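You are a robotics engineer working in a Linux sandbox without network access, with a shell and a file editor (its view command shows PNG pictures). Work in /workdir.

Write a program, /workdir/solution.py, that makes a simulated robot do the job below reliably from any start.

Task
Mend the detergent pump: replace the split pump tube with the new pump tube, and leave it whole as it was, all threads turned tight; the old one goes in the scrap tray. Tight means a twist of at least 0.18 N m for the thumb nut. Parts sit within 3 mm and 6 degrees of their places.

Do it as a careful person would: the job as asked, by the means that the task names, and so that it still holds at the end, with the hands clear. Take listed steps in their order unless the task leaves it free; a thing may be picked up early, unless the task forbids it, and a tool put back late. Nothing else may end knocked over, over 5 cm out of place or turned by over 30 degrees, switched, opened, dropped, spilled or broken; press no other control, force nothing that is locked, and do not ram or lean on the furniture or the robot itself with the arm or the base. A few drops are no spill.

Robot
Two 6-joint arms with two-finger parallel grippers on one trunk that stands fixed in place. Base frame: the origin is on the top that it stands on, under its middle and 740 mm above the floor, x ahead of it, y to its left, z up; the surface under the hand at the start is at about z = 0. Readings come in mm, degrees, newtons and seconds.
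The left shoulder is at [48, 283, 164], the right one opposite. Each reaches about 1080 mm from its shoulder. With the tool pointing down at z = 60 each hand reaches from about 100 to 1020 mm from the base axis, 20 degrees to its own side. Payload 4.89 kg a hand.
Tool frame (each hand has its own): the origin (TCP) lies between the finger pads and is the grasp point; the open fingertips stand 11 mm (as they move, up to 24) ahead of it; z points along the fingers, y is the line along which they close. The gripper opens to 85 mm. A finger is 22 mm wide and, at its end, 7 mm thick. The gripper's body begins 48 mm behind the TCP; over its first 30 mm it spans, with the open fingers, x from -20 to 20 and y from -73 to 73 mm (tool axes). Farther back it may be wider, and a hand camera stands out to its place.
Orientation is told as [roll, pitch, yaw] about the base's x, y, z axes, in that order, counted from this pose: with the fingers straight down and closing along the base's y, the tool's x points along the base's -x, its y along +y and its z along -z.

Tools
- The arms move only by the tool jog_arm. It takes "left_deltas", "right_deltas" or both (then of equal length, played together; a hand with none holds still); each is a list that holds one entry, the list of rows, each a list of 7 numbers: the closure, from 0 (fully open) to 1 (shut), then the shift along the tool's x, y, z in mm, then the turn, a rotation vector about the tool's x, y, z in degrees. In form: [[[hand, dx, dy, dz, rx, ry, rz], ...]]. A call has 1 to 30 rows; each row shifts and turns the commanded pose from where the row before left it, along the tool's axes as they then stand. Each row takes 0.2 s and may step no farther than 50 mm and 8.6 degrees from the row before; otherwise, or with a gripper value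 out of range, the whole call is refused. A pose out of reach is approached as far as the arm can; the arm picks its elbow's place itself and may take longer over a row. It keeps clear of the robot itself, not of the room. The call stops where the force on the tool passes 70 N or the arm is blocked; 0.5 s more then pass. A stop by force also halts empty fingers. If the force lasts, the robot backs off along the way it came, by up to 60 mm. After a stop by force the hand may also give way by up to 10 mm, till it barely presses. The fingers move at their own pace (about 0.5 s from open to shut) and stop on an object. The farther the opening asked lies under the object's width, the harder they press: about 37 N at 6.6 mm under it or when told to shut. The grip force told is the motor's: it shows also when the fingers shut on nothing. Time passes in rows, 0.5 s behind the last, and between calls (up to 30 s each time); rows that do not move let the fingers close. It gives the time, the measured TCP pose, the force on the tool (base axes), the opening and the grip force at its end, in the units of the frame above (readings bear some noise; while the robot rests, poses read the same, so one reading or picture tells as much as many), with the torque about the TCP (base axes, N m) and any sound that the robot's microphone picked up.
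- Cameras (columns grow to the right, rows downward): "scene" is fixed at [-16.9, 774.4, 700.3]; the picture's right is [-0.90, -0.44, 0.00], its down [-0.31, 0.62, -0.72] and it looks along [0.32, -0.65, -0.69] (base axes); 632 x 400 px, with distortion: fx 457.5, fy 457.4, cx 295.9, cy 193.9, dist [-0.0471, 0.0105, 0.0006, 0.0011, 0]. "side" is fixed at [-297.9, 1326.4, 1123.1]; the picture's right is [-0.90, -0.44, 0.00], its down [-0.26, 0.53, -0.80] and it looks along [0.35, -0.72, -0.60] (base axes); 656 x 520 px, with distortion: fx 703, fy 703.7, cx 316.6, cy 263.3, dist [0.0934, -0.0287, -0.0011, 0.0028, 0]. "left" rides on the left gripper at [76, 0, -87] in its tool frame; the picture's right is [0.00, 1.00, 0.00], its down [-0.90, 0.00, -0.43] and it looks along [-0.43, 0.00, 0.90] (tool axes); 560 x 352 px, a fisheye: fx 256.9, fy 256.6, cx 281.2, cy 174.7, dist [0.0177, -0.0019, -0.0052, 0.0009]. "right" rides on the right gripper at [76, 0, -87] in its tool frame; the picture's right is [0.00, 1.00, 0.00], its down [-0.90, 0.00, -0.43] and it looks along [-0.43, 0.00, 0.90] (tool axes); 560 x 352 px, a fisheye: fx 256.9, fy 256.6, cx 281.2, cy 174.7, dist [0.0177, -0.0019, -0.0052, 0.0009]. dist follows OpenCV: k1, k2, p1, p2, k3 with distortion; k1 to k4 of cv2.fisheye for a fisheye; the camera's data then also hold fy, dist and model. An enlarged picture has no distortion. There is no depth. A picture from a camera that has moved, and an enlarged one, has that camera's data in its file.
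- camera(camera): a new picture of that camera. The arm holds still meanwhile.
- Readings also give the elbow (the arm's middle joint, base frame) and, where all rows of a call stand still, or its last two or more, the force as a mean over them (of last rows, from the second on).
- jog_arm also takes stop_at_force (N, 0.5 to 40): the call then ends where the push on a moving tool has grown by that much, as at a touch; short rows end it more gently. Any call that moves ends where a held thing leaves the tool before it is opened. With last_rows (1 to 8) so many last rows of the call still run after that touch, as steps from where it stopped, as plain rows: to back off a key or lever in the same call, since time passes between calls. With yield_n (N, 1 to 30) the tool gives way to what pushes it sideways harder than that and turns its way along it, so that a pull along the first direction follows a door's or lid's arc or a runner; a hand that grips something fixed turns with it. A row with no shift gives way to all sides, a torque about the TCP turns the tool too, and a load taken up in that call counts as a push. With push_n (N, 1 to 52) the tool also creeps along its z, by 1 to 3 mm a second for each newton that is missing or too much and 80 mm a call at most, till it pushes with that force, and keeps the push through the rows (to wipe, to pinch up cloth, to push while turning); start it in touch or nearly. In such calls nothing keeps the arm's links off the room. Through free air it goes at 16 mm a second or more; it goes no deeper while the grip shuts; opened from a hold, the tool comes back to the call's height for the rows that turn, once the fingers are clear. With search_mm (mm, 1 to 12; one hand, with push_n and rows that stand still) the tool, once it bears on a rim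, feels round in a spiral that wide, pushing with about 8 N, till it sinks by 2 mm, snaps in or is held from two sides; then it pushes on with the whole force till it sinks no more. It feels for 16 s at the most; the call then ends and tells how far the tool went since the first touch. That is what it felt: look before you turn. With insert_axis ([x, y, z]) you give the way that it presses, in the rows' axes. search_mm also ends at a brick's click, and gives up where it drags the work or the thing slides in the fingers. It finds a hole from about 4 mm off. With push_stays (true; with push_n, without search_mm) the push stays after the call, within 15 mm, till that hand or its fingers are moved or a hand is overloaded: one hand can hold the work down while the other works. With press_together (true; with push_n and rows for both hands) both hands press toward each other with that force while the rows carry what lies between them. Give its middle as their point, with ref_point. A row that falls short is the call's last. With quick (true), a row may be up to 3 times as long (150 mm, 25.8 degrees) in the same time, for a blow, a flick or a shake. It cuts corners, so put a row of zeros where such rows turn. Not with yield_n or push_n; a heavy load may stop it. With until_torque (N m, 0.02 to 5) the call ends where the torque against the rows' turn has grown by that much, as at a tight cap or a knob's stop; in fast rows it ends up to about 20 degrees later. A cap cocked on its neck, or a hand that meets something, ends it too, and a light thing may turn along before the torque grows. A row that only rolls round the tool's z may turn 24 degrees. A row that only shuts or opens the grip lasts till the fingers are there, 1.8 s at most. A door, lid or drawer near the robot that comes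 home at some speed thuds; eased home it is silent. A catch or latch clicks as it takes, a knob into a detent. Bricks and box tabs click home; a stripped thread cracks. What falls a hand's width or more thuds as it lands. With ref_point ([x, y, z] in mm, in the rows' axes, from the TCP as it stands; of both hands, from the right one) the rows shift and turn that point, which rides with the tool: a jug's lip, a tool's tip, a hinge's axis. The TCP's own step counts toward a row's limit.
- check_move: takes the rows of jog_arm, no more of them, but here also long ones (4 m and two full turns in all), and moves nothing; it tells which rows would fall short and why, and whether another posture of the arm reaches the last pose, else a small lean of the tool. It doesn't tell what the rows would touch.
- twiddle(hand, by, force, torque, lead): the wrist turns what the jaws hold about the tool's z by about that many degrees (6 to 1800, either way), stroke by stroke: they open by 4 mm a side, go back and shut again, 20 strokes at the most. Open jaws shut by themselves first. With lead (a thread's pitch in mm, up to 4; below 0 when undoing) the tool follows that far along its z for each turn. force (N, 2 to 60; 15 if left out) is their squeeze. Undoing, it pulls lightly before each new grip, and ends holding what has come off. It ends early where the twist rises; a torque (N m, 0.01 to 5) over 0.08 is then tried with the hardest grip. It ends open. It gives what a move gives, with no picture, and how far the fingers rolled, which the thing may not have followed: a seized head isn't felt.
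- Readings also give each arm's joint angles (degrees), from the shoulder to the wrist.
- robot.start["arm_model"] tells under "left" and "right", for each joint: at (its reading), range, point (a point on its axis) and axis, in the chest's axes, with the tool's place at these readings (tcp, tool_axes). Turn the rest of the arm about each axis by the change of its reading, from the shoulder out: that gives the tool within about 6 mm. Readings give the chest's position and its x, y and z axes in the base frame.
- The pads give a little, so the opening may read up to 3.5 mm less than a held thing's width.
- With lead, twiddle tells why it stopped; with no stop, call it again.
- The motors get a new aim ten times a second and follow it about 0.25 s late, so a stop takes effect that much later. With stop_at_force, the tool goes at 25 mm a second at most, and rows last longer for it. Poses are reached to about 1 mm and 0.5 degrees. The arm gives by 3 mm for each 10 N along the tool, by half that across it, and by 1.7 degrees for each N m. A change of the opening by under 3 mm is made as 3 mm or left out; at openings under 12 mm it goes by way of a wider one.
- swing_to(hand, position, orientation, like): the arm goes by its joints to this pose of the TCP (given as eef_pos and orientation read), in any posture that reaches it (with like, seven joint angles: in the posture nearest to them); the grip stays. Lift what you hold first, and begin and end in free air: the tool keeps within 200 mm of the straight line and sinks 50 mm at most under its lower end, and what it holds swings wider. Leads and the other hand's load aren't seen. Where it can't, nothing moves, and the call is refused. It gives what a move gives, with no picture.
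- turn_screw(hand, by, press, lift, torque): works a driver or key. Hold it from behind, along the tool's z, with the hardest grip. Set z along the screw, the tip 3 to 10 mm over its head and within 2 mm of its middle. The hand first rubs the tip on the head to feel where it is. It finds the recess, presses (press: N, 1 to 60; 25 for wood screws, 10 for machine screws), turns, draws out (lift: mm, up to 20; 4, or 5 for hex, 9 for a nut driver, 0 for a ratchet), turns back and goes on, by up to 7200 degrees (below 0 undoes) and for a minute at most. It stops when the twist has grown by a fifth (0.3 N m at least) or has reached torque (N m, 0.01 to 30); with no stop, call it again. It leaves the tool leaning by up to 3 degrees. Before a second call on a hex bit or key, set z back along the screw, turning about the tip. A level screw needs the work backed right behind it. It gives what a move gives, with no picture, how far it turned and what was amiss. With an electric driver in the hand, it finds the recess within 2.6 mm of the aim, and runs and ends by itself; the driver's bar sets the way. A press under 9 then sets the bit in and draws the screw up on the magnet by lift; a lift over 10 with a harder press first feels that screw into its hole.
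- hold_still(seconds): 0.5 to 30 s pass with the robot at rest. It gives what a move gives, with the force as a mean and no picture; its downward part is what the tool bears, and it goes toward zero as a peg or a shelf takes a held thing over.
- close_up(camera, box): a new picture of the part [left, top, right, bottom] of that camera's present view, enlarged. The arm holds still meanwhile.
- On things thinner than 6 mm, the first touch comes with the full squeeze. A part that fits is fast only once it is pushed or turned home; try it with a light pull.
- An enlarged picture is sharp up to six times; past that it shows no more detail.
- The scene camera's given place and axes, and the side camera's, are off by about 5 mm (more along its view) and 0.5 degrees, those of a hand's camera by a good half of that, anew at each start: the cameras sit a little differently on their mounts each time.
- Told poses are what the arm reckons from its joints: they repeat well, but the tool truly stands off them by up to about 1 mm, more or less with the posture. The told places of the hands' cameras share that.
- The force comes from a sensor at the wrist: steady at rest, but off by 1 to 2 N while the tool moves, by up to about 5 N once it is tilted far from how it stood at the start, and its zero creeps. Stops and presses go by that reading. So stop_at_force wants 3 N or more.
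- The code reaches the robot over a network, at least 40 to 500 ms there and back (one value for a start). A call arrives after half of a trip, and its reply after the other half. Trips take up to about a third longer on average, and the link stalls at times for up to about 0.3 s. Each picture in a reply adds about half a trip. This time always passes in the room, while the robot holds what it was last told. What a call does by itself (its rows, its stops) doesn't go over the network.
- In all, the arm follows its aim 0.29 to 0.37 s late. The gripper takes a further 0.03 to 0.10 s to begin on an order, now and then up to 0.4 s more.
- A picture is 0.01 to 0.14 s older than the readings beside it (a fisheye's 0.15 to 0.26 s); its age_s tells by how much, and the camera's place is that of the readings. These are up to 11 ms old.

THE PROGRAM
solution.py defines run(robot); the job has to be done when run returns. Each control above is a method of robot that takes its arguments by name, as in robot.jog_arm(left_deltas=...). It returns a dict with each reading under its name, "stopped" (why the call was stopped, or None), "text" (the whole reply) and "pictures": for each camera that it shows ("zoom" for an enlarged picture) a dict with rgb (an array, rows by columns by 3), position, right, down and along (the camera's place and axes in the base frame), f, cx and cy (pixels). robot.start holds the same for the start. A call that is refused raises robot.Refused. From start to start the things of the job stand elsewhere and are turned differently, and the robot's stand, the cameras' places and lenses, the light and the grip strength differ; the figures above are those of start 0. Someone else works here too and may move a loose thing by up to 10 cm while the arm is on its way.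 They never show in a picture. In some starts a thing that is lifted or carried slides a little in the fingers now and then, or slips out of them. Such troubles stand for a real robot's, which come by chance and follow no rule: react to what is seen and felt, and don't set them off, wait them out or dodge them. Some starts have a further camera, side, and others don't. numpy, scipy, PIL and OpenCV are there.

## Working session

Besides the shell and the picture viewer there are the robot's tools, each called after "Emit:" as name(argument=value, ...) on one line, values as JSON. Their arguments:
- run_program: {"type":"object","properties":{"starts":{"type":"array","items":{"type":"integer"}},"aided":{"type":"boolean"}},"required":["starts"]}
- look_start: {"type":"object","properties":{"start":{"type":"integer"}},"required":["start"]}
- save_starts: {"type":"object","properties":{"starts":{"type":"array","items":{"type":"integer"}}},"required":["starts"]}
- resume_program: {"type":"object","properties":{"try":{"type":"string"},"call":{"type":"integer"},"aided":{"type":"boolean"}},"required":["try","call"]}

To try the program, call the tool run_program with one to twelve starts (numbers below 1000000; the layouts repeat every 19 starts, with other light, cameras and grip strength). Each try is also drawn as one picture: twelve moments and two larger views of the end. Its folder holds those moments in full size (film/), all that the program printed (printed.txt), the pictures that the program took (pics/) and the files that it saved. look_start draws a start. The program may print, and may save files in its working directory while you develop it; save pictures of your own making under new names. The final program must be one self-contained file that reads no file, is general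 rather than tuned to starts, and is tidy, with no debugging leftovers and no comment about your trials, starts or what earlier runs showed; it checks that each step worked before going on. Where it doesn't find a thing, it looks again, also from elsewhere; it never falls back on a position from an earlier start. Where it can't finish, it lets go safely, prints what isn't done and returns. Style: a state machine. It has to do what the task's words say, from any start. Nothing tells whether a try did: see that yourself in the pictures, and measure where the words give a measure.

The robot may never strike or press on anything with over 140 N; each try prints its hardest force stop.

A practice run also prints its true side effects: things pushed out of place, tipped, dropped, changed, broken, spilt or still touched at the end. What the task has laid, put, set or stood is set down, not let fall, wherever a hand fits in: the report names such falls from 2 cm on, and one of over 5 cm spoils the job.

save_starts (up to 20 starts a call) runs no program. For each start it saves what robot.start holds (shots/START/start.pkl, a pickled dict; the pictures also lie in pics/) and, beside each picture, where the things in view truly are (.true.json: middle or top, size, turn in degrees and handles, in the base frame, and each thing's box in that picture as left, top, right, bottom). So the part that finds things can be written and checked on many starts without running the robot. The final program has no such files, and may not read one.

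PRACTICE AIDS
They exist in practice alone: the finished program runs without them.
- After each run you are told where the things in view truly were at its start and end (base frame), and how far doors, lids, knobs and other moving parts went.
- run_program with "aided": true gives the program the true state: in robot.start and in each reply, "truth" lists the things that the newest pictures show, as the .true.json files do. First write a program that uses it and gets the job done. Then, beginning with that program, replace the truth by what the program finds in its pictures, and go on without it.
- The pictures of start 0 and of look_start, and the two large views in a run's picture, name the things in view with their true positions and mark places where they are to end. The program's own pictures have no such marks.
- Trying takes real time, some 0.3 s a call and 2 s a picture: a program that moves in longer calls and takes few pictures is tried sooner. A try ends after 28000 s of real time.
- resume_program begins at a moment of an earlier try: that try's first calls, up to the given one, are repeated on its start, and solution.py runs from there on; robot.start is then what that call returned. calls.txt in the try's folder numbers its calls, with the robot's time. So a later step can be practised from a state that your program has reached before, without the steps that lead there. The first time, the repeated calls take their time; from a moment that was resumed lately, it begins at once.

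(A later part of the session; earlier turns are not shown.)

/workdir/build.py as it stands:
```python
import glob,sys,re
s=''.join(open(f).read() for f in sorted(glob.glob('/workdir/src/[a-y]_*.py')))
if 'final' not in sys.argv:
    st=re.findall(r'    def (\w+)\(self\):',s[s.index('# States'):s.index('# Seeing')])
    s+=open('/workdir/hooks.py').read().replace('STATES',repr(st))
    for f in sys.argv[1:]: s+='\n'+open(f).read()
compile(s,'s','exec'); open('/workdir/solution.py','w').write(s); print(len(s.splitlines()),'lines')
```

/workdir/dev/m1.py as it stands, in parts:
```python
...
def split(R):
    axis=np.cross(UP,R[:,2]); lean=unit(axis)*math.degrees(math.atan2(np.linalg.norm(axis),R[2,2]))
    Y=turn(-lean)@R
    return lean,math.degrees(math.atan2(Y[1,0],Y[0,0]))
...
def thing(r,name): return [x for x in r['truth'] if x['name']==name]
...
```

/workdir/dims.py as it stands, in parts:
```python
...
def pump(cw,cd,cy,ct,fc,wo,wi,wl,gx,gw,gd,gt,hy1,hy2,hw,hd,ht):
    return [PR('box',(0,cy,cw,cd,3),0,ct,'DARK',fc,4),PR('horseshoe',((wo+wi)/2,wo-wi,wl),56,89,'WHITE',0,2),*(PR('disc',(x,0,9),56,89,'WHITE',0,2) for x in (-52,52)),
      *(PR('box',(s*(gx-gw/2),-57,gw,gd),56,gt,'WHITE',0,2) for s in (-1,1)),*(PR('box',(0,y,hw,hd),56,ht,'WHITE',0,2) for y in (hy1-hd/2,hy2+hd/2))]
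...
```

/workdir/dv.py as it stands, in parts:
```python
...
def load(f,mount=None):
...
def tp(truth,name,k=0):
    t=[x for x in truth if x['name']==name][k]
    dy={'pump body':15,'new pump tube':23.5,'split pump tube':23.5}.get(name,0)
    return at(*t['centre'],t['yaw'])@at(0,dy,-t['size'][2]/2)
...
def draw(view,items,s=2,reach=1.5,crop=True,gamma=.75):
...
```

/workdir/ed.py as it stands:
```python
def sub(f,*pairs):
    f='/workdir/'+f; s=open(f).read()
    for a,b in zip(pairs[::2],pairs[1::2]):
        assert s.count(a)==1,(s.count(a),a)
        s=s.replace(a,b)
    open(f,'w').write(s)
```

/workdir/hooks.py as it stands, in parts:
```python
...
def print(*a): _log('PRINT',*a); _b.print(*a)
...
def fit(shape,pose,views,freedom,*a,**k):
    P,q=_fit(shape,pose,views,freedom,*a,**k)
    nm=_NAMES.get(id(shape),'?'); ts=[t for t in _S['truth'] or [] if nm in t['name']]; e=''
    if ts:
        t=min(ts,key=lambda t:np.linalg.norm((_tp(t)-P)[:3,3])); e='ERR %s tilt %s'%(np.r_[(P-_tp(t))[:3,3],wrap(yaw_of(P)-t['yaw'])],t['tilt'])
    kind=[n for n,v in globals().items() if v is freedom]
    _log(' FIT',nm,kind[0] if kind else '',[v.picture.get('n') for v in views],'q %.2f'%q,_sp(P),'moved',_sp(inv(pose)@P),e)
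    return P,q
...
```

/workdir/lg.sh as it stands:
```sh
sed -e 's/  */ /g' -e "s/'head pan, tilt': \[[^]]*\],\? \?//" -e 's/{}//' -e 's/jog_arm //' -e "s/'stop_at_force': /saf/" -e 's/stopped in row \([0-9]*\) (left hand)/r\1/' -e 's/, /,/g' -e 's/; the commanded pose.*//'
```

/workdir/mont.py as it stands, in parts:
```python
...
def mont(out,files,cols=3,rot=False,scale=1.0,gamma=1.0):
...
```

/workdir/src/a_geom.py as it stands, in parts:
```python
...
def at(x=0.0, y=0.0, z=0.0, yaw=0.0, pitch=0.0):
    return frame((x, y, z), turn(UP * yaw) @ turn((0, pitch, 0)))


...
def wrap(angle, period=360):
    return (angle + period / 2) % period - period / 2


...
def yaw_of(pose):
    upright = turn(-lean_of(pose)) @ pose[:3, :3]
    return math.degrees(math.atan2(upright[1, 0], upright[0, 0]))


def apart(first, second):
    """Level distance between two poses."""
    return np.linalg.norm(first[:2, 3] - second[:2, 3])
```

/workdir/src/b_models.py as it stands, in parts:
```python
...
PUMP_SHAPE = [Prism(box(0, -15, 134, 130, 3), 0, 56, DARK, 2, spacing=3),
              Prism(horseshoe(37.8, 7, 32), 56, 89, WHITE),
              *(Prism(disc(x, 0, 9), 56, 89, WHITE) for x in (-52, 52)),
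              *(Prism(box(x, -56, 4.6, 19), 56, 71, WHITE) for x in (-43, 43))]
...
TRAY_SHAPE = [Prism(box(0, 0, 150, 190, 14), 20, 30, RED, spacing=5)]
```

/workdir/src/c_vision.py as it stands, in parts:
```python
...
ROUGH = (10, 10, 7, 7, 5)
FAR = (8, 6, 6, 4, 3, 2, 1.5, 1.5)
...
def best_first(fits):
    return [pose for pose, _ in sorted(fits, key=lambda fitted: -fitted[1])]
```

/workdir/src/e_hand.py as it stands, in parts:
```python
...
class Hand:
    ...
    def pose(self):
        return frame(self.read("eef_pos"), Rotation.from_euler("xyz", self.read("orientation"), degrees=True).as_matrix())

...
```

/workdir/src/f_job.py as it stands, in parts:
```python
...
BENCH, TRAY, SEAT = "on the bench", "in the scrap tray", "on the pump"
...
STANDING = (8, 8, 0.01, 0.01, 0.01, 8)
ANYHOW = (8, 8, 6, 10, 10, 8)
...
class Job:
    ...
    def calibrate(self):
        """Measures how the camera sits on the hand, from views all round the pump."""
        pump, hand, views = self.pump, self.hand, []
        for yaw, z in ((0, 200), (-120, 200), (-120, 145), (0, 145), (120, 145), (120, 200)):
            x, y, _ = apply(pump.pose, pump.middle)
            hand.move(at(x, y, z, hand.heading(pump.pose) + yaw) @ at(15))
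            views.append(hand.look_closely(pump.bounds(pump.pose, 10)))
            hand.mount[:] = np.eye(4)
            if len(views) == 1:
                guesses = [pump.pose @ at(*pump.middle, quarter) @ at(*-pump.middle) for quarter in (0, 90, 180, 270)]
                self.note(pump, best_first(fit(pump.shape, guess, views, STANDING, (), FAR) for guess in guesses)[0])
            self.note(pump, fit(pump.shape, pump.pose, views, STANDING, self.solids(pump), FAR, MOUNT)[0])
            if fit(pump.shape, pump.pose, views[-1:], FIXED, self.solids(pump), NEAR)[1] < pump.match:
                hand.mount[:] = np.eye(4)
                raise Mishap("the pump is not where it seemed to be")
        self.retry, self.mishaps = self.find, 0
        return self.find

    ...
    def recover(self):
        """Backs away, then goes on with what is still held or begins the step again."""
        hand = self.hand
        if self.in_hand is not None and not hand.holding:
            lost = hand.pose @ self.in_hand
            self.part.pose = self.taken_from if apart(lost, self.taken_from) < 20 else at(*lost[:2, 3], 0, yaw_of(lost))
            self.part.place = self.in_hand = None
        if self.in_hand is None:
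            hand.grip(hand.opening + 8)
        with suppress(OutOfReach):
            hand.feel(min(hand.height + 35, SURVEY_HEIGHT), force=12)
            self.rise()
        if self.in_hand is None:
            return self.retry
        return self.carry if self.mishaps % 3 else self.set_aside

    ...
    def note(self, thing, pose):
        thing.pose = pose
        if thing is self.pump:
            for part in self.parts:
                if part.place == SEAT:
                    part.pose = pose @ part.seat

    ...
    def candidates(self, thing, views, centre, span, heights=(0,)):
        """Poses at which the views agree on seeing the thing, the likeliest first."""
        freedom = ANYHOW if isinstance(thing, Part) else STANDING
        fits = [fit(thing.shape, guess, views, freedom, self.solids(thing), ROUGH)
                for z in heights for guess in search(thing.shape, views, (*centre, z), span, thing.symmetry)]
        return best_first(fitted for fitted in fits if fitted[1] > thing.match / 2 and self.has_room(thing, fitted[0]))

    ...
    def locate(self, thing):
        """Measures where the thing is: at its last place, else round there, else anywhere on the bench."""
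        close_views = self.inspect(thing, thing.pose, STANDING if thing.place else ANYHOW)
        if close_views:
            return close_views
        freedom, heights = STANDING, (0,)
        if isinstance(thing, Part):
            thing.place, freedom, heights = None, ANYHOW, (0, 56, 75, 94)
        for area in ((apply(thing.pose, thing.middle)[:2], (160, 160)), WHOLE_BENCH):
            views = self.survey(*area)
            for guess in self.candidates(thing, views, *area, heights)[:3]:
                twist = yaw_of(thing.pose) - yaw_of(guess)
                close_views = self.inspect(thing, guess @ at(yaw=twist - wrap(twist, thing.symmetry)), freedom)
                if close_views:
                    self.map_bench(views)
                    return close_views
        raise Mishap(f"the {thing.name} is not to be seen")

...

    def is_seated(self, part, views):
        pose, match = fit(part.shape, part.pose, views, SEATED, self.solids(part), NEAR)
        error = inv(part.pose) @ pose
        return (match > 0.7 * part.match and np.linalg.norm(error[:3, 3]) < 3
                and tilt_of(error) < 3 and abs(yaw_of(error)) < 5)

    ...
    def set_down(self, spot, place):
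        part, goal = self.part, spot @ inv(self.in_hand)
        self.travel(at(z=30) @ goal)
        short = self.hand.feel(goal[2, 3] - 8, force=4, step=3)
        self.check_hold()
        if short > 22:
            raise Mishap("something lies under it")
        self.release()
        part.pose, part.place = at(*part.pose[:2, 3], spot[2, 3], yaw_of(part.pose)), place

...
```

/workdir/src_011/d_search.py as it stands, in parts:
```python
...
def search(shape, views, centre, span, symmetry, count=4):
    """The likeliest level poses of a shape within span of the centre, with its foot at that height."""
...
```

Emit:
run_program(starts=[40,41,42,43,44,45,46,47,48,49,50,52], aided=true)

```text
start 40: the program crashed; ended at 54 s after 40 calls; force stops 0; side effects: dp nut1 is still touched; picture: runs/015_start40/film.png
truly, at the start (base frame, mm): pump body middle [328.0, 63.0, 53.0], turned -96.0 degrees; new pump tube middle [315.0, 391.0, 24.0], turned -5.0 degrees; pump rotor middle [343.0, 61.0, 73.0], turned -96.0 degrees; pump cover middle [343.0, 61.0, 100.0], turned -96.0 degrees; thumb nut middle [348.0, 113.0, 103.0], turned -96.0 degrees; thumb nut middle [338.0, 9.0, 103.0], turned -96.0 degrees; split pump tube middle [320.0, 63.0, 74.0], turned -96.0 degrees; scrap top [343.0, -217.0, 4.0], turned -97.0 degrees; pump leaflet middle [575.0, 73.0, 133.0], turned -89.0 degrees; spares board middle [340.0, 341.0, 4.0], turned -86.0 degrees; scrap tray middle [343.0, -217.0, 15.0], turned -97.0 degrees
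truly, at the end (base frame, mm): pump body middle [328.0, 62.0, 53.0], turned -96.0 degrees; new pump tube middle [315.0, 391.0, 24.0], turned -5.0 degrees; pump rotor middle [343.0, 60.0, 73.0], turned -96.0 degrees; pump cover middle [343.0, 60.0, 100.0], turned -96.0 degrees; thumb nut middle [349.0, 112.0, 103.0], turned -96.0 degrees; thumb nut middle [337.0, 9.0, 103.0], turned -96.0 degrees; split pump tube middle [319.0, 63.0, 74.0], turned -96.0 degrees; scrap top [343.0, -217.0, 4.0], turned -97.0 degrees; pump leaflet middle [575.0, 73.0, 133.0], turned -89.0 degrees; scrap tray middle [343.0, -217.0, 15.0], turned -97.0 degrees; spares board middle [340.0, 341.0, 4.0], turned -86.0 degrees
Traceback (most recent call last):
  File "solution.py", line 1020, in run
    try: _S['job'].run()
         ~~~~~~~~~~~~~^^
  File "solution.py", line 542, in run
    state = state()
  File "solution.py", line 1015, in g
    _log('STATE',name,self.steps[0][0].name if self.steps else '','real %.0f'%(_t.time()-_S['t0'])); return f(self)
                                                                                                            ~^^^^^^
  File "solution.py", line 613, in take
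    screwed_on = part.threaded and self.over_seat(part) and part.pose[2, 3] < part.seat[2, 3] + THREAD_LENGTH - 1
                                   ^^^^^^^^^^^^^^
AttributeError: 'Job' object has no attribute 'over_seat'

start 41: the program crashed; ended at 57 s after 37 calls; force stops 0; side effects: dp nut1 is still touched; picture: runs/015_start41/film.png
truly, at the start (base frame, mm): pump body middle [235.0, 147.0, 53.0], turned -139.0 degrees; new pump tube middle [324.0, 357.0, 24.0], turned 142.0 degrees; pump rotor middle [245.0, 136.0, 73.0], turned -139.0 degrees; pump cover middle [245.0, 136.0, 100.0], turned -139.0 degrees; thumb nut middle [284.0, 170.0, 103.0], turned -139.0 degrees; thumb nut middle [206.0, 102.0, 103.0], turned -139.0 degrees; split pump tube middle [230.0, 154.0, 74.0], turned -139.0 degrees; scrap top [322.0, -148.0, 4.0], turned -112.0 degrees; pump leaflet middle [574.0, 9.0, 133.0], turned -92.0 degrees; spares board middle [320.0, 346.0, 4.0], turned -91.0 degrees; scrap tray middle [322.0, -148.0, 15.0], turned -112.0 degrees
truly, at the end (base frame, mm): pump body middle [235.0, 147.0, 53.0], turned -139.0 degrees; new pump tube middle [324.0, 357.0, 24.0], turned 142.0 degrees; pump rotor middle [245.0, 136.0, 73.0], turned -139.0 degrees; pump cover middle [245.0, 136.0, 100.0], turned -139.0 degrees; thumb nut middle [284.0, 170.0, 103.0], turned -139.0 degrees; thumb nut middle [206.0, 102.0, 103.0], turned -139.0 degrees; split pump tube middle [229.0, 154.0, 74.0], turned -139.0 degrees; scrap top [322.0, -148.0, 4.0], turned -112.0 degrees; spares board middle [320.0, 346.0, 4.0], turned -91.0 degrees; scrap tray middle [322.0, -148.0, 15.0], turned -112.0 degrees; pump leaflet middle [574.0, 9.0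, 133.0], turned -92.0 degrees
Traceback (most recent call last):
  File "solution.py", line 1020, in run
    try: _S['job'].run()
         ~~~~~~~~~~~~~^^
  File "solution.py", line 542, in run
    state = state()
  File "solution.py", line 1015, in g
    _log('STATE',name,self.steps[0][0].name if self.steps else '','real %.0f'%(_t.time()-_S['t0'])); return f(self)
                                                                                                            ~^^^^^^
  File "solution.py", line 613, in take
    screwed_on = part.threaded and self.over_seat(part) and part.pose[2, 3] < part.seat[2, 3] + THREAD_LENGTH - 1
                                   ^^^^^^^^^^^^^^
AttributeError: 'Job' object has no attribute 'over_seat'

start 42: the program ran to its end; ended at 189 s after 97 calls; force stops 0; side effects: none; picture: runs/015_start42/film.png
truly, at the start (base frame, mm): pump body middle [359.0, -92.0, 53.0], turned -123.0 degrees; new pump tube middle [281.0, 304.0, 24.0], turned -162.0 degrees; pump rotor middle [372.0, -100.0, 73.0], turned -123.0 degrees; pump cover middle [372.0, -100.0, 100.0], turned -123.0 degrees; thumb nut middle [400.0, -56.0, 103.0], turned -123.0 degrees; thumb nut middle [344.0, -144.0, 103.0], turned -123.0 degrees; split pump tube middle [352.0, -87.0, 74.0], turned -123.0 degrees; scrap top [315.0, -282.0, 4.0], turned -93.0 degrees; pump leaflet middle [583.0, -42.0, 133.0], turned -93.0 degrees; scrap tray middle [315.0, -282.0, 15.0], turned -93.0 degrees; spares board middle [329.0, 253.0, 4.0], turned -90.0 degrees
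truly, at the end (base frame, mm): pump body middle [359.0, -92.0, 53.0], turned -123.0 degrees; new pump tube middle [281.0, 304.0, 24.0], turned -162.0 degrees; pump rotor middle [372.0, -100.0, 73.0], turned -123.0 degrees; pump cover middle [372.0, -100.0, 100.0], turned -123.0 degrees; thumb nut middle [400.0, -56.0, 103.0], turned -123.0 degrees; thumb nut middle [344.0, -144.0, 103.0], turned -123.0 degrees; split pump tube middle [352.0, -87.0, 74.0], turned -123.0 degrees; scrap top [315.0, -282.0, 4.0], turned -93.0 degrees; spares board middle [329.0, 253.0, 4.0], turned -90.0 degrees; pump leaflet middle [583.0, -42.0, 133.0], turned -93.0 degrees
Trouble in calibrate (first thumb nut): the pump is not where it seemed to be
Trouble in calibrate (first thumb nut): the pump is not where it seemed to be
Trouble in calibrate (first thumb nut): the pump is not where it seemed to be
Trouble in calibrate (first thumb nut): the pump is not where it seemed to be
Trouble in calibrate (first thumb nut): the pump is not where it seemed to be
Trouble in calibrate (first thumb nut): the pump is not where it seemed to be
Trouble in calibrate (first thumb nut): the pump is not where it seemed to be
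Trouble in calibrate (first thumb nut): the pump is not where it seemed to be
Not done: putting the first thumb nut on the bench.
Not done: putting the second thumb nut on the bench.
Not done: putting the cover on the bench.
Not done: putting the rotor on the bench.
Not done: putting the split tube in the scrap tray.
Not done: putting the new tube on the pump.
Not done: putting the rotor on the pump.
Not done: putting the cover on the pump.
Not done: putting the first thumb nut on the pump.
Not done: putting the second thumb nut on the pump.

start 43: the program crashed; ended at 58 s after 39 calls; force stops 0; side effects: dp nut1 is still touched; picture: runs/015_start43/film.png
truly, at the start (base frame, mm): pump body middle [319.0, -7.0, 53.0], turned -96.0 degrees; new pump tube middle [270.0, 354.0, 24.0], turned 176.0 degrees; pump rotor middle [334.0, -9.0, 73.0], turned -96.0 degrees; pump cover middle [334.0, -9.0, 100.0], turned -96.0 degrees; thumb nut middle [340.0, 43.0, 103.0], turned -96.0 degrees; thumb nut middle [329.0, -60.0, 103.0], turned -96.0 degrees; split pump tube middle [311.0, -6.0, 74.0], turned -96.0 degrees; scrap top [340.0, -188.0, 4.0], turned -85.0 degrees; pump leaflet middle [585.0, 34.0, 133.0], turned -83.0 degrees; scrap tray middle [340.0, -188.0, 15.0], turned -85.0 degrees; spares board middle [339.0, 390.0, 4.0], turned -84.0 degrees
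truly, at the end (base frame, mm): pump body middle [319.0, -7.0, 53.0], turned -96.0 degrees; new pump tube middle [270.0, 354.0, 24.0], turned 176.0 degrees; pump rotor middle [334.0, -9.0, 73.0], turned -96.0 degrees; pump cover middle [334.0, -9.0, 100.0], turned -96.0 degrees; thumb nut middle [340.0, 43.0, 103.0], turned -96.0 degrees; thumb nut middle [329.0, -60.0, 103.0], turned -96.0 degrees; split pump tube middle [311.0, -6.0, 74.0], turned -96.0 degrees; scrap top [340.0, -188.0, 4.0], turned -85.0 degrees; scrap tray middle [340.0, -188.0, 15.0], turned -85.0 degrees; pump leaflet middle [585.0, 34.0, 133.0], turned -83.0 degrees
Traceback (most recent call last):
  File "solution.py", line 1020, in run
    try: _S['job'].run()
         ~~~~~~~~~~~~~^^
  File "solution.py", line 542, in run
    state = state()
  File "solution.py", line 1015, in g
    _log('STATE',name,self.steps[0][0].name if self.steps else '','real %.0f'%(_t.time()-_S['t0'])); return f(self)
                                                                                                            ~^^^^^^
  File "solution.py", line 613, in take
    screwed_on = part.threaded and self.over_seat(part) and part.pose[2, 3] < part.seat[2, 3] + THREAD_LENGTH - 1
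                                   ^^^^^^^^^^^^^^
AttributeError: 'Job' object has no attribute 'over_seat'

start 44: the simulator could not run this start; take another

start 45: the program crashed; ended at 57 s after 35 calls; force stops 0; side effects: dp nut1 is still touched; picture: runs/015_start45/film.png
truly, at the start (base frame, mm): pump body middle [261.0, 111.0, 53.0], turned -90.0 degrees; new pump tube middle [230.0, 361.0, 24.0], turned -119.0 degrees; pump rotor middle [276.0, 111.0, 73.0], turned -90.0 degrees; pump cover middle [276.0, 111.0, 100.0], turned -90.0 degrees; thumb nut middle [276.0, 163.0, 103.0], turned -90.0 degrees; thumb nut middle [276.0, 59.0, 103.0], turned -90.0 degrees; split pump tube middle [252.0, 111.0, 74.0], turned -90.0 degrees; scrap top [334.0, -213.0, 4.0], turned -116.0 degrees; pump leaflet middle [608.0, 70.0, 133.0], turned -90.0 degrees; spares board middle [332.0, 361.0, 4.0], turned -93.0 degrees; scrap tray middle [334.0, -213.0, 15.0], turned -116.0 degrees
truly, at the end (base frame, mm): pump body middle [261.0, 111.0, 53.0], turned -90.0 degrees; new pump tube middle [230.0, 361.0, 24.0], turned -119.0 degrees; pump rotor middle [276.0, 111.0, 73.0], turned -90.0 degrees; pump cover middle [276.0, 111.0, 100.0], turned -90.0 degrees; thumb nut middle [276.0, 163.0, 103.0], turned -90.0 degrees; thumb nut middle [276.0, 59.0, 103.0], turned -90.0 degrees; split pump tube middle [252.0, 111.0, 74.0], turned -90.0 degrees; scrap top [334.0, -213.0, 4.0], turned -116.0 degrees; scrap tray middle [334.0, -213.0, 15.0], turned -116.0 degrees; pump leaflet middle [608.0, 70.0, 133.0], turned -90.0 degrees; spares board middle [332.0, 361.0, 4.0], turned -93.0 degrees
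Traceback (most recent call last):
  File "solution.py", line 1020, in run
    try: _S['job'].run()
         ~~~~~~~~~~~~~^^
  File "solution.py", line 542, in run
    state = state()
  File "solution.py", line 1015, in g
    _log('STATE',name,self.steps[0][0].name if self.steps else '','real %.0f'%(_t.time()-_S['t0'])); return f(self)
                                                                                                            ~^^^^^^
  File "solution.py", line 613, in take
    screwed_on = part.threaded and self.over_seat(part) and part.pose[2, 3] < part.seat[2, 3] + THREAD_LENGTH - 1
                                   ^^^^^^^^^^^^^^
AttributeError: 'Job' object has no attribute 'over_seat'

start 46: the program crashed; ended at 62 s after 38 calls; force stops 0; side effects: dp nut1 is still touched; picture: runs/015_start46/film.png
truly, at the start (base frame, mm): pump body middle [357.0, 39.0, 53.0], turned -113.0 degrees; new pump tube middle [288.0, 363.0, 24.0], turned -97.0 degrees; pump rotor middle [370.0, 34.0, 73.0], turned -113.0 degrees; pump cover middle [370.0, 34.0, 100.0], turned -113.0 degrees; thumb nut middle [390.0, 82.0, 103.0], turned -113.0 degrees; thumb nut middle [350.0, -14.0, 103.0], turned -113.0 degrees; split pump tube middle [349.0, 43.0, 74.0], turned -113.0 degrees; scrap top [320.0, -231.0, 4.0], turned -94.0 degrees; pump leaflet middle [590.0, 59.0, 133.0], turned -90.0 degrees; scrap tray middle [320.0, -231.0, 15.0], turned -94.0 degrees; spares board middle [330.0, 381.0, 4.0], turned -88.0 degrees
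truly, at the end (base frame, mm): pump body middle [356.0, 39.0, 53.0], turned -113.0 degrees; new pump tube middle [288.0, 363.0, 24.0], turned -97.0 degrees; pump rotor middle [370.0, 33.0, 73.0], turned -113.0 degrees; pump cover middle [370.0, 34.0, 100.0], turned -113.0 degrees; thumb nut middle [390.0, 81.0, 103.0], turned -113.0 degrees; thumb nut middle [350.0, -14.0, 103.0], turned -113.0 degrees; split pump tube middle [348.0, 43.0, 74.0], turned -113.0 degrees; scrap top [320.0, -231.0, 4.0], turned -94.0 degrees; pump leaflet middle [590.0, 59.0, 133.0], turned -90.0 degrees; scrap tray middle [320.0, -231.0, 15.0], turned -94.0 degrees; spares board middle [330.0, 381.0, 4.0], turned -88.0 degrees
Traceback (most recent call last):
  File "solution.py", line 1020, in run
    try: _S['job'].run()
         ~~~~~~~~~~~~~^^
  File "solution.py", line 542, in run
    state = state()
  File "solution.py", line 1015, in g
    _log('STATE',name,self.steps[0][0].name if self.steps else '','real %.0f'%(_t.time()-_S['t0'])); return f(self)
                                                                                                            ~^^^^^^
  File "solution.py", line 613, in take
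    screwed_on = part.threaded and self.over_seat(part) and part.pose[2, 3] < part.seat[2, 3] + THREAD_LENGTH - 1
                                   ^^^^^^^^^^^^^^
AttributeError: 'Job' object has no attribute 'over_seat'

start 47: the program crashed; ended at 54 s after 37 calls; force stops 0; side effects: dp nut1 is still touched; picture: runs/015_start47/film.png
truly, at the start (base frame, mm): pump body middle [261.0, 145.0, 53.0], turned -97.0 degrees; new pump tube middle [239.0, 437.0, 24.0], turned -42.0 degrees; pump rotor middle [276.0, 143.0, 73.0], turned -97.0 degrees; pump cover middle [276.0, 143.0, 100.0], turned -97.0 degrees; thumb nut middle [282.0, 195.0, 103.0], turned -97.0 degrees; thumb nut middle [270.0, 91.0, 103.0], turned -97.0 degrees; split pump tube middle [253.0, 146.0, 74.0], turned -97.0 degrees; scrap top [324.0, -144.0, 4.0], turned -81.0 degrees; pump leaflet middle [597.0, 204.0, 133.0], turned -87.0 degrees; spares board middle [322.0, 370.0, 4.0], turned -101.0 degrees; scrap tray middle [324.0, -144.0, 15.0], turned -81.0 degrees
truly, at the end (base frame, mm): pump body middle [261.0, 144.0, 53.0], turned -97.0 degrees; new pump tube middle [239.0, 437.0, 24.0], turned -42.0 degrees; pump rotor middle [276.0, 143.0, 73.0], turned -97.0 degrees; pump cover middle [276.0, 143.0, 100.0], turned -97.0 degrees; thumb nut middle [282.0, 194.0, 103.0], turned -97.0 degrees; thumb nut middle [270.0, 91.0, 103.0], turned -97.0 degrees; split pump tube middle [253.0, 145.0, 74.0], turned -97.0 degrees; scrap top [324.0, -144.0, 4.0], turned -81.0 degrees; scrap tray middle [324.0, -144.0, 15.0], turned -81.0 degrees; spares board middle [322.0, 370.0, 4.0], turned -101.0 degrees; pump leaflet middle [597.0, 204.0, 133.0], turned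 -87.0 degrees
Traceback (most recent call last):
  File "solution.py", line 1020, in run
    try: _S['job'].run()
         ~~~~~~~~~~~~~^^
  File "solution.py", line 542, in run
    state = state()
  File "solution.py", line 1015, in g
    _log('STATE',name,self.steps[0][0].name if self.steps else '','real %.0f'%(_t.time()-_S['t0'])); return f(self)
                                                                                                            ~^^^^^^
  File "solution.py", line 613, in take
    screwed_on = part.threaded and self.over_seat(part) and part.pose[2, 3] < part.seat[2, 3] + THREAD_LENGTH - 1
                                   ^^^^^^^^^^^^^^
AttributeError: 'Job' object has no attribute 'over_seat'

start 48: the program crashed; ended at 67 s after 41 calls; force stops 0; side effects: dp nut1 is still touched; picture: runs/015_start48/film.png
truly, at the start (base frame, mm): pump body middle [258.0, -44.0, 53.0], turned -62.0 degrees; new pump tube middle [284.0, 341.0, 24.0], turned 65.0 degrees; pump rotor middle [271.0, -37.0, 73.0], turned -62.0 degrees; pump cover middle [271.0, -37.0, 100.0], turned -62.0 degrees; thumb nut middle [247.0, 10.0, 103.0], turned -62.0 degrees; thumb nut middle [295.0, -83.0, 103.0], turned -62.0 degrees; split pump tube middle [250.0, -48.0, 74.0], turned -62.0 degrees; scrap top [316.0, -272.0, 4.0], turned -61.0 degrees; pump leaflet middle [613.0, 48.0, 133.0], turned -87.0 degrees; scrap tray middle [316.0, -272.0, 15.0], turned -61.0 degrees
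truly, at the end (base frame, mm): pump body middle [258.0, -44.0, 53.0], turned -62.0 degrees; new pump tube middle [284.0, 341.0, 24.0], turned 65.0 degrees; pump rotor middle [271.0, -37.0, 73.0], turned -62.0 degrees; pump cover middle [271.0, -37.0, 100.0], turned -62.0 degrees; thumb nut middle [247.0, 9.0, 103.0], turned -62.0 degrees; thumb nut middle [295.0, -83.0, 103.0], turned -62.0 degrees; split pump tube middle [250.0, -48.0, 74.0], turned -62.0 degrees; scrap top [316.0, -272.0, 4.0], turned -61.0 degrees; scrap tray middle [316.0, -272.0, 15.0], turned -61.0 degrees; pump leaflet middle [613.0, 48.0, 133.0], turned -87.0 degrees; spares board middle [335.0, 341.0, 4.0], turned -80.0 degrees
Traceback (most recent call last):
  File "solution.py", line 1020, in run
    try: _S['job'].run()
         ~~~~~~~~~~~~~^^
  File "solution.py", line 542, in run
    state = state()
  File "solution.py", line 1015, in g
    _log('STATE',name,self.steps[0][0].name if self.steps else '','real %.0f'%(_t.time()-_S['t0'])); return f(self)
                                                                                                            ~^^^^^^
  File "solution.py", line 613, in take
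    screwed_on = part.threaded and self.over_seat(part) and part.pose[2, 3] < part.seat[2, 3] + THREAD_LENGTH - 1
                                   ^^^^^^^^^^^^^^
AttributeError: 'Job' object has no attribute 'over_seat'

start 49: the program crashed; ended at 50 s after 36 calls; force stops 0; side effects: dp nut1 is still touched; picture: runs/015_start49/film.png
truly, at the start (base frame, mm): pump body middle [359.0, 1.0, 53.0], turned -113.0 degrees; new pump tube middle [276.0, 406.0, 24.0], turned -112.0 degrees; pump rotor middle [373.0, -4.0, 73.0], turned -113.0 degrees; pump cover middle [373.0, -4.0, 100.0], turned -113.0 degrees; thumb nut middle [393.0, 44.0, 103.0], turned -113.0 degrees; thumb nut middle [353.0, -53.0, 103.0], turned -113.0 degrees; split pump tube middle [351.0, 5.0, 74.0], turned -113.0 degrees; scrap top [319.0, -229.0, 4.0], turned -118.0 degrees; pump leaflet middle [581.0, 14.0, 133.0], turned -83.0 degrees; spares board middle [330.0, 381.0, 4.0], turned -93.0 degrees; scrap tray middle [319.0, -229.0, 15.0], turned -118.0 degrees
truly, at the end (base frame, mm): pump body middle [359.0, 1.0, 53.0], turned -113.0 degrees; new pump tube middle [276.0, 406.0, 24.0], turned -112.0 degrees; pump rotor middle [373.0, -5.0, 73.0], turned -113.0 degrees; pump cover middle [373.0, -5.0, 100.0], turned -113.0 degrees; thumb nut middle [393.0, 44.0, 103.0], turned -113.0 degrees; thumb nut middle [353.0, -53.0, 103.0], turned -113.0 degrees; split pump tube middle [351.0, 4.0, 74.0], turned -113.0 degrees; scrap top [319.0, -229.0, 4.0], turned -118.0 degrees; scrap tray middle [319.0, -229.0, 15.0], turned -118.0 degrees; pump leaflet middle [581.0, 14.0, 133.0], turned -83.0 degrees; spares board middle [330.0, 381.0, 4.0],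 turned -93.0 degrees
Traceback (most recent call last):
  File "solution.py", line 1020, in run
    try: _S['job'].run()
         ~~~~~~~~~~~~~^^
  File "solution.py", line 542, in run
    state = state()
  File "solution.py", line 1015, in g
    _log('STATE',name,self.steps[0][0].name if self.steps else '','real %.0f'%(_t.time()-_S['t0'])); return f(self)
                                                                                                            ~^^^^^^
  File "solution.py", line 613, in take
    screwed_on = part.threaded and self.over_seat(part) and part.pose[2, 3] < part.seat[2, 3] + THREAD_LENGTH - 1
                                   ^^^^^^^^^^^^^^
AttributeError: 'Job' object has no attribute 'over_seat'

start 50: the program crashed; ended at 68 s after 36 calls; force stops 0; side effects: dp nut1 is still touched; picture: runs/015_start50/film.png
truly, at the start (base frame, mm): pump body middle [291.0, 10.0, 53.0], turned -67.0 degrees; new pump tube middle [258.0, 414.0, 24.0], turned 1.0 degrees; pump rotor middle [304.0, 16.0, 73.0], turned -67.0 degrees; pump cover middle [304.0, 16.0, 100.0], turned -67.0 degrees; thumb nut middle [284.0, 63.0, 103.0], turned -67.0 degrees; thumb nut middle [325.0, -32.0, 103.0], turned -67.0 degrees; split pump tube middle [283.0, 6.0, 74.0], turned -67.0 degrees; scrap top [383.0, -222.0, 4.0], turned -61.0 degrees; pump leaflet middle [590.0, 137.0, 133.0], turned -99.0 degrees; scrap tray middle [383.0, -222.0, 15.0], turned -61.0 degrees
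truly, at the end (base frame, mm): pump body middle [291.0, 9.0, 53.0], turned -67.0 degrees; new pump tube middle [258.0, 414.0, 24.0], turned 1.0 degrees; pump rotor middle [304.0, 15.0, 73.0], turned -67.0 degrees; pump cover middle [304.0, 15.0, 100.0], turned -67.0 degrees; thumb nut middle [284.0, 63.0, 103.0], turned -67.0 degrees; thumb nut middle [325.0, -32.0, 103.0], turned -67.0 degrees; split pump tube middle [283.0, 6.0, 74.0], turned -67.0 degrees; scrap top [383.0, -222.0, 4.0], turned -61.0 degrees; scrap tray middle [383.0, -222.0, 15.0], turned -61.0 degrees; pump leaflet middle [590.0, 137.0, 133.0], turned -99.0 degrees; spares board middle [328.0, 392.0, 4.0], turned -86.0 degrees
Traceback (most recent call last):
  File "solution.py", line 1020, in run
    try: _S['job'].run()
         ~~~~~~~~~~~~~^^
  File "solution.py", line 542, in run
    state = state()
  File "solution.py", line 1015, in g
    _log('STATE',name,self.steps[0][0].name if self.steps else '','real %.0f'%(_t.time()-_S['t0'])); return f(self)
                                                                                                            ~^^^^^^
  File "solution.py", line 613, in take
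    screwed_on = part.threaded and self.over_seat(part) and part.pose[2, 3] < part.seat[2, 3] + THREAD_LENGTH - 1
                                   ^^^^^^^^^^^^^^
AttributeError: 'Job' object has no attribute 'over_seat'

start 52: the program crashed; ended at 59 s after 41 calls; force stops 0; side effects: dp nut1 is still touched; picture: runs/015_start52/film.png
truly, at the start (base frame, mm): pump body middle [248.0, -12.0, 53.0], turned -122.0 degrees; new pump tube middle [291.0, 364.0, 24.0], turned 6.0 degrees; pump rotor middle [261.0, -20.0, 73.0], turned -122.0 degrees; pump cover middle [261.0, -20.0, 100.0], turned -122.0 degrees; thumb nut middle [289.0, 23.0, 103.0], turned -122.0 degrees; thumb nut middle [233.0, -64.0, 103.0], turned -122.0 degrees; split pump tube middle [241.0, -8.0, 74.0], turned -122.0 degrees; scrap top [398.0, -242.0, 4.0], turned -120.0 degrees; pump leaflet middle [591.0, 132.0, 133.0], turned -92.0 degrees; scrap tray middle [398.0, -242.0, 15.0], turned -120.0 degrees; spares board middle [323.0, 346.0, 4.0], turned -102.0 degrees
truly, at the end (base frame, mm): pump body middle [248.0, -13.0, 53.0], turned -123.0 degrees; new pump tube middle [291.0, 364.0, 24.0], turned 6.0 degrees; pump rotor middle [261.0, -21.0, 73.0], turned -123.0 degrees; pump cover middle [261.0, -21.0, 100.0], turned -123.0 degrees; thumb nut middle [289.0, 23.0, 103.0], turned -123.0 degrees; thumb nut middle [233.0, -65.0, 103.0], turned -123.0 degrees; split pump tube middle [241.0, -8.0, 74.0], turned -123.0 degrees; scrap top [398.0, -242.0, 4.0], turned -120.0 degrees; scrap tray middle [398.0, -242.0, 15.0], turned -120.0 degrees; pump leaflet middle [591.0, 132.0, 133.0], turned -92.0 degrees; spares board middle [323.0, 346.0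, 4.0], turned -102.0 degrees
Traceback (most recent call last):
  File "solution.py", line 1020, in run
    try: _S['job'].run()
         ~~~~~~~~~~~~~^^
  File "solution.py", line 542, in run
    state = state()
  File "solution.py", line 1015, in g
    _log('STATE',name,self.steps[0][0].name if self.steps else '','real %.0f'%(_t.time()-_S['t0'])); return f(self)
                                                                                                            ~^^^^^^
  File "solution.py", line 613, in take
    screwed_on = part.threaded and self.over_seat(part) and part.pose[2, 3] < part.seat[2, 3] + THREAD_LENGTH - 1
                                   ^^^^^^^^^^^^^^
AttributeError: 'Job' object has no attribute 'over_seat'
```

```bash
cd /workdir && python3 - <<'E'
from ed import sub
sub('src/f_job.py','''    def is_seated(self''','''    def over_seat(self, part):
        return apart(part.pose, self.pump.pose @ part.seat) < 4

    def is_seated(self''')
sub('build.py',"if 'final' not in sys.argv:","""import ast,builtins,symtable
t=ast.parse(s); N=list(ast.walk(t))
known={n.name for n in N if isinstance(n,ast.FunctionDef)}|{n.attr for n in N if isinstance(n,ast.Attribute) and isinstance(n.ctx,ast.Store)}
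used={n.attr for n in N if isinstance(n,ast.Attribute) and isinstance(n.ctx,ast.Load)}|{n.id for n in N if isinstance(n,ast.Name) and isinstance(n.ctx,ast.Load)}
for n in N:
    if isinstance(n,ast.Attribute) and ast.unparse(n.value).split('.')[-1] in ('self','hand','part','thing','pump','tray','view','prism','idle') and n.attr not in known: print('UNKNOWN ATTR',n.attr,n.lineno)
G={}; exec(s,G)
def walk(tb):
    for y in tb.get_symbols():
        if y.is_global() and y.get_name() not in G and not hasattr(builtins,y.get_name()): print('UNKNOWN NAME',y.get_name(),tb.get_name())
    for c in tb.get_children(): walk(c)
walk(symtable.symtable(s,'s','exec'))
for f in N:
    if isinstance(f,ast.FunctionDef):
        L=[n for n in ast.walk(f) if isinstance(n,ast.Name)]
        u=({n.id for n in L if isinstance(n.ctx,ast.Store)}|{a.arg for a in f.args.args})-{n.id for n in L if isinstance(n.ctx,ast.Load)}-{'_','self'}
        if u: print('UNUSED LOCAL',f.name,u)
u=(known|set(G))-used-{'__init__','__builtins__','__doc__'}
if u: print('UNUSED',u)
print('longest line',max(map(len,s.splitlines())))
if 'final' not in sys.argv:""")
E
python3 build.py; grep -E "FIT pump|PRINT" runs/015_start42/log.txt | head -24 | sh lg.sh | cut -c1-170; python3 -c "
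from dv import *
fs=sorted(glob.glob('runs/015_start42/p*.pkl'))
ims=[]
for f in fs[1:5]:
    v=load(f,np.eye(4)); 
    try: ims.append(draw(v,[(PUMP_SHAPE,tp(load(fs[2]).picture['truth'],'pump body'))],s=1,reach=4,crop=False))
    except Exception as e: print(e)
mont('v/m1.png',ims[:3],3)
"
```

```text
UNUSED LOCAL search {'score'}
longest line 122
1026 lines
 FIT pump body STANDING [4,6,8] q 0.34 [ 371.9 -100.9 0. -121.9 0. 0. ] moved [ 3.2 1.2 0. -1.9 -0. 0. ] ERR [ 0.3 -0.7 -0.5 1.1] tilt 0
 FIT pump body STANDING [4,6,8] q 0.29 [346.2 -86.1 0. 54.9 -0. -0. ] moved [-0.4 -1.6 0. -5.1 -0. 0. ] ERR [-25.4 14. -0.5 177.9] tilt 0
 FIT pump body STANDING [4,6,8] q 0.28 [ 348.8 -106.9 0. 146.6 0. -0. ] moved [-2.2 0.8 0. 2.6 -0. 0. ] ERR [-22.7 -6.8 -0.5 -90.4] tilt 0
 FIT pump body STANDING [4,6,8] q 0.15 [ 386.2 -75.9 0. -122.7 0. -0. ] moved [ 3.6 0.6 0. -2.7 0. 0. ] ERR [14.6 24.2 -0.5 0.3] tilt 0
 FIT pump body STANDING [11] q 0.25 [ 374. -99.5 0. -123. 0. 0. ] moved [-2.3 1.1 0. -1.1 -0. 0. ] ERR [ 2.5 0.7 -0.5 0. ] tilt 0
 FIT pump body STANDING [11] q 0.25 [365.3 -82.4 0. -32.7 0. 0. ] moved [-0.3 -2.8 -0. -0.8 0. 0. ] ERR [-6.3 17.8 -0.5 90.3] tilt 0
 FIT pump body STANDING [11] q 0.23 [344.1 -83.9 0. 57.4 -0. 0. ] moved [-0.3 2.5 0. -0.7 0. 0. ] ERR [ -27.5 16.2 -0.5 -179.6] tilt 0
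 FIT pump body STANDING [11] q 0.30 [ 353.3 -101.1 0. 147.3 0. 0. ] moved [ 0.6 -4.9 -0. -0.8 0. -0. ] ERR [-18.3 -1. -0.5 -89.7] tilt 0
 FIT pump body STANDING [11] q 0.37 [ 353.5 -101.1 0. 147.3 0. 0. ] moved [-0.1 -0.2 -0. 0. 0. -0. ] ERR [-18.1 -0.9 -0.5 -89.7] tilt 0
 FIT pump body FIXED [11] q 0.37 [ 353.5 -101.1 0. 147.3 0. 0. ] moved [-0. 0. -0. -0. 0. -0.] ERR [-18.1 -0.9 -0.5 -89.7] tilt 0
PRINT Trouble in calibrate (first thumb nut): the pump is not where it seemed to be
 FIT pump body STANDING [16,18,20] q 0.38 [ 371.4 -100.6 0. -122.5 0. 0. ] moved [-0.3 1.5 0. 3.5 -0. 0. ] ERR [-0.2 -0.5 -0.5 0.5] tilt 0
 FIT pump body STANDING [16,18,20] q 0.29 [346.4 -85.9 0. 54.7 -0. -0. ] moved [-3.4 -1.1 0. 0.7 -0. -0. ] ERR [-25.2 14.2 -0.5 177.7] tilt 0
 FIT pump body STANDING [16,18,20] q 0.28 [ 349.4 -106.5 0. 147.6 0. -0. ] moved [-1.1 -1.8 0. -2.4 -0. 0. ] ERR [-22.2 -6.4 -0.5 -89.4] tilt 0
 FIT pump body STANDING [16,18,20] q 0.21 [352.1 -60.8 0. 30.1 -0. -0. ] moved [-0.2 -3.9 0. -5.9 -0. -0. ] ERR [-19.5 39.4 -0.5 153.1] tilt 0
 FIT pump body STANDING [23] q 0.25 [ 373.8 -99.4 0. -123. 0. 0. ] moved [-2.3 1.4 0. -0.5 -0. 0. ] ERR [ 2.2 0.7 -0.5 0. ] tilt 0
 FIT pump body STANDING [23] q 0.26 [365.1 -82.3 0. -32.7 0. 0. ] moved [-0.2 -3. -0. -0.2 0. 0. ] ERR [-6.5 17.8 -0.5 90.3] tilt 0
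 FIT pump body STANDING [23] q 0.23 [343.9 -83.9 0. 57.4 0. 0. ] moved [-0.6 2.2 0. -0.1 0. 0. ] ERR [ -27.7 16.3 -0.5 -179.6] tilt 0
 FIT pump body STANDING [23] q 0.30 [ 353.1 -101.1 0. 147.3 0. 0. ] moved [ 0.2 -4.8 -0. -0.2 0. -0. ] ERR [-18.5 -0.9 -0.5 -89.7] tilt 0
 FIT pump body STANDING [23] q 0.37 [ 353.3 -101.1 0. 147.3 0. 0. ] moved [-0.1 -0.1 -0. 0. 0. -0. ] ERR [-18.3 -0.9 -0.5 -89.7] tilt 0
 FIT pump body FIXED [23] q 0.37 [ 353.3 -101.1 0. 147.3 0. 0. ] moved [-0. -0. -0. 0. 0. -0.] ERR [-18.3 -0.9 -0.5 -89.7] tilt 0
PRINT Trouble in calibrate (first thumb nut): the pump is not where it seemed to be
 FIT pump body STANDING [28,30,32] q 0.38 [ 371.4 -99.9 0. -122.7 0. 0. ] moved [-0.9 1.1 0. 3.3 -0. 0. ] ERR [-0.2 0.2 -0.5 0.3] tilt 0
 FIT pump body STANDING [28,30,32] q 0.26 [345.7 -85.9 0. 55.2 -0. -0. ] moved [-5.9 -2. 0. 1.2 -0. -0. ] ERR [-25.9 14.2 -0.5 178.2] tilt 0
```

View /workdir/v/m1.png

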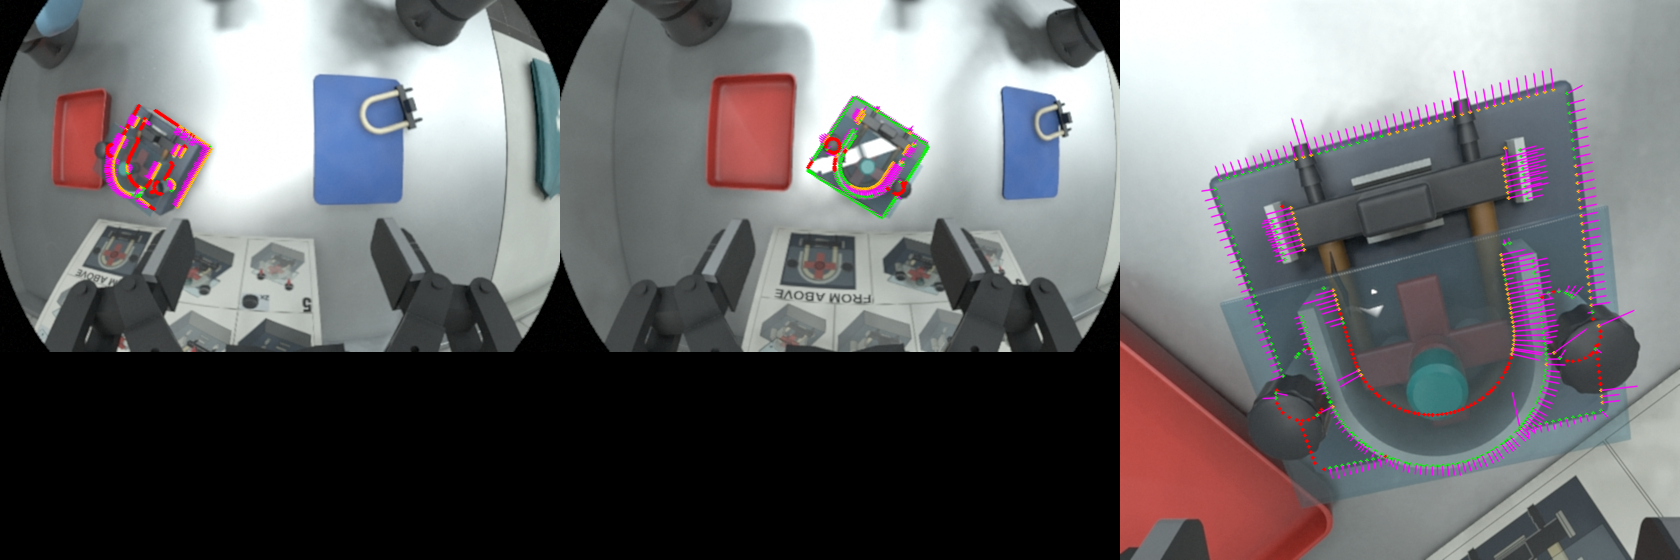

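```bash
cd /workdir && python3 - <<'E'
from ed import sub
sub('src/a_geom.py','''def apart(''','''def levelled(pose, z=0.0):
    return at(*pose[:2, 3], z, yaw_of(pose))


def apart(''')
sub('src/f_job.py','''        freedom = ANYHOW if isinstance(thing, Part) else STANDING
        fits = [fit(thing.shape, guess, views, freedom,''','''        fits = [fit(thing.shape, guess, views, ANYHOW,''',
'fit(pump.shape, guess, views, STANDING, (), FAR)','fit(pump.shape, guess, views, ANYHOW, (), FAR)',
'''        thing.pose = pose
        if thing is self.pump:
            for part in self.parts:
                if part.place == SEAT:
                    part.pose = pose @ part.seat''','''        thing.pose = pose if isinstance(thing, Part) else levelled(pose)
        for part in self.parts:
            if part.place == SEAT:
                part.pose = self.pump.pose @ part.seat''',
'at(*lost[:2, 3], 0, yaw_of(lost))','levelled(lost)',
'at(*part.pose[:2, 3], spot[2, 3], yaw_of(part.pose))','levelled(part.pose, spot[2, 3])',
'''        freedom, heights = STANDING, (0,)
        if isinstance(thing, Part):
            thing.place, freedom, heights = None, ANYHOW, (0, 56, 75, 94)
''','''        heights = (0,)
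        if isinstance(thing, Part):
            thing.place, heights = None, (0, 56, 75, 94)
''','wrap(twist, thing.symmetry)), freedom)','wrap(twist, thing.symmetry)), ANYHOW)')
E
python3 build.py; cat > t8.py <<'E'
from dv import *
from multiprocessing import Pool
import sys
def job(d):
    fs=sorted(glob.glob(d+'/p*.pkl'))
    if len(fs)<4: return d
    vs=[load(f,np.eye(4)) for f in fs[:4]]
    T=[t for v in vs for t in v.picture['truth']]; t=tp(T,'pump body'); o=d[5:]
    F=[fit(PUMP_SHAPE,g,vs[:3],ANYHOW,[],ROUGH) for g in search(PUMP_SHAPE,vs[:3],(300,100,0),(220,560),360)]
    o+=' '+' | '.join('%.2f %3.0f %4.0f'%(q,apart(P,t),wrap(yaw_of(P)-yaw_of(t))) for P,q in F[:2])
    P=levelled(best_first(F)[0]); m=np.array([0,-15.,0])
    o+='  close '+' '.join('%.2f'%fit(PUMP_SHAPE,P@at(*m,a)@at(*-m),vs[3:],ANYHOW,[],FAR)[1] for a in (0,90,180,270))
    F=[fit(TRAY_SHAPE,g,vs[:3],ANYHOW,[(PUMP_SHAPE,P)],ROUGH) for g in search(TRAY_SHAPE,vs[:3],(300,100,0),(220,560),180)]; t=tp(T,'scrap tray')
    o+='  tray '+' | '.join('%.2f %3.0f %3.0f'%(q,apart(P,t),wrap(yaw_of(P)-yaw_of(t),180)) for P,q in sorted(F,key=lambda x:-x[1])[::3])
    return o
for o in Pool(2).map(job,sorted(glob.glob(sys.argv[1]))): print(o)
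E
python3 t8.py 'runs/01[15]_*'
```

```text
UNUSED LOCAL search {'score'}
longest line 122
1028 lines
011_start0 0.68   4   -0 | 0.36  28  -90  close 0.67 0.25 0.45 0.32  tray 0.94   8  -0 | 0.46  19  -1
011_start10 0.68   4   -0 | 0.45  29  179  close 0.62 0.29 0.45 0.32  tray 0.93   1  -0 | 0.38  28  89
011_start11 0.63   2    0 | 0.49  31 -179  close 0.61 0.27 0.39 0.31  tray 0.84   5  -0 | 0.39  24   1
011_start12 0.67   8    1 | 0.47  37 -179  close 0.68 0.30 0.45 0.31  tray 0.95   7   0 | 0.41  30 -90
011_start14 0.65   7   -1 | 0.22  20   22  close 0.61 0.27 0.42 0.26  tray 0.98   7  -1 | 0.49  33  90
011_start18 0.64   2    0 | 0.33  21   90  close 0.66 0.26 0.47 0.31  tray 0.95   5   1 | 0.47  34 -90
011_start2 0.68   2   -0 | 0.53  30  180  close 0.63 0.18 0.46 0.31  tray 0.99   5   0 | 0.47  34  89
011_start4 0.59   4    0 | 0.41  26 -180  close 0.59 0.25 0.36 0.26  tray 0.95   7   0 | 0.40  34  90
011_start5 0.65   2   -0 | 0.37  32  -90  close 0.59 0.28 0.47 0.29  tray 0.94   3  -0 | 0.43  25  -0
011_start6 0.71   4    0 | 0.51  34 -180  close 0.60 0.27 0.38 0.30  tray 0.98   5   1 | 0.36  31 -89
011_start7 0.67   4   -0 | 0.50  34  180  close 0.63 0.29 0.47 0.23  tray 0.97   5  -0 | 0.47  32  90
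011_start8 0.65   5    0 | 0.45  34 -180  close 0.59 0.27 0.38 0.31  tray 0.98   8  -0 | 0.46  16  -0
015_start40 0.69   4   -0 | 0.52  34 -180  close 0.64 0.21 0.45 0.30  tray 0.98   3   0 | 0.49  28  90
015_start41 0.61   5   -0 | 0.44  27  180  close 0.59 0.29 0.41 0.21  tray 0.92   7  -0 | 0.41  35  89
015_start42 0.58   2    0 | 0.41  26 -179  close 0.54 0.25 0.37 0.30  tray 0.91   5   0 | 0.46  27 -90
015_start43 0.64   1    0 | 0.36  21   91  close 0.63 0.25 0.48 0.30  tray 0.93   1   0 | 0.54  29 -90
015_start45 0.65   4   -0 | 0.40  26  -91  close 0.61 0.22 0.47 0.29  tray 0.96   5  -0 | 0.45  33  89
015_start46 0.66   3    0 | 0.48  31 -180  close 0.62 0.19 0.37 0.18  tray 0.98   6  -0 | 0.50  27 -89
015_start47 0.71   3    0 | 0.32  24  -88  close 0.64 0.29 0.44 0.31  tray 0.98   5  -0 | 0.49  22  -0
015_start48 0.64   7   -0 | 0.42  37  180  close 0.60 0.35 0.45 0.32  tray 0.92   8   0 | 0.43  20  -0
015_start49 0.64   2    1 | 0.50  31 -179  close 0.57 0.27 0.39 0.32  tray 0.91   3  -0 | 0.42  31 -89
015_start50 0.65   4    0 | 0.45  33 -179  close 0.60 0.28 0.45 0.31  tray 0.91   5  -0 | 0.39  27  90
015_start52 0.65   7   -1 | 0.23  17   19  close 0.61 0.24 0.38 0.17  tray 0.93   7   0 | 0.48  34 -90
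```

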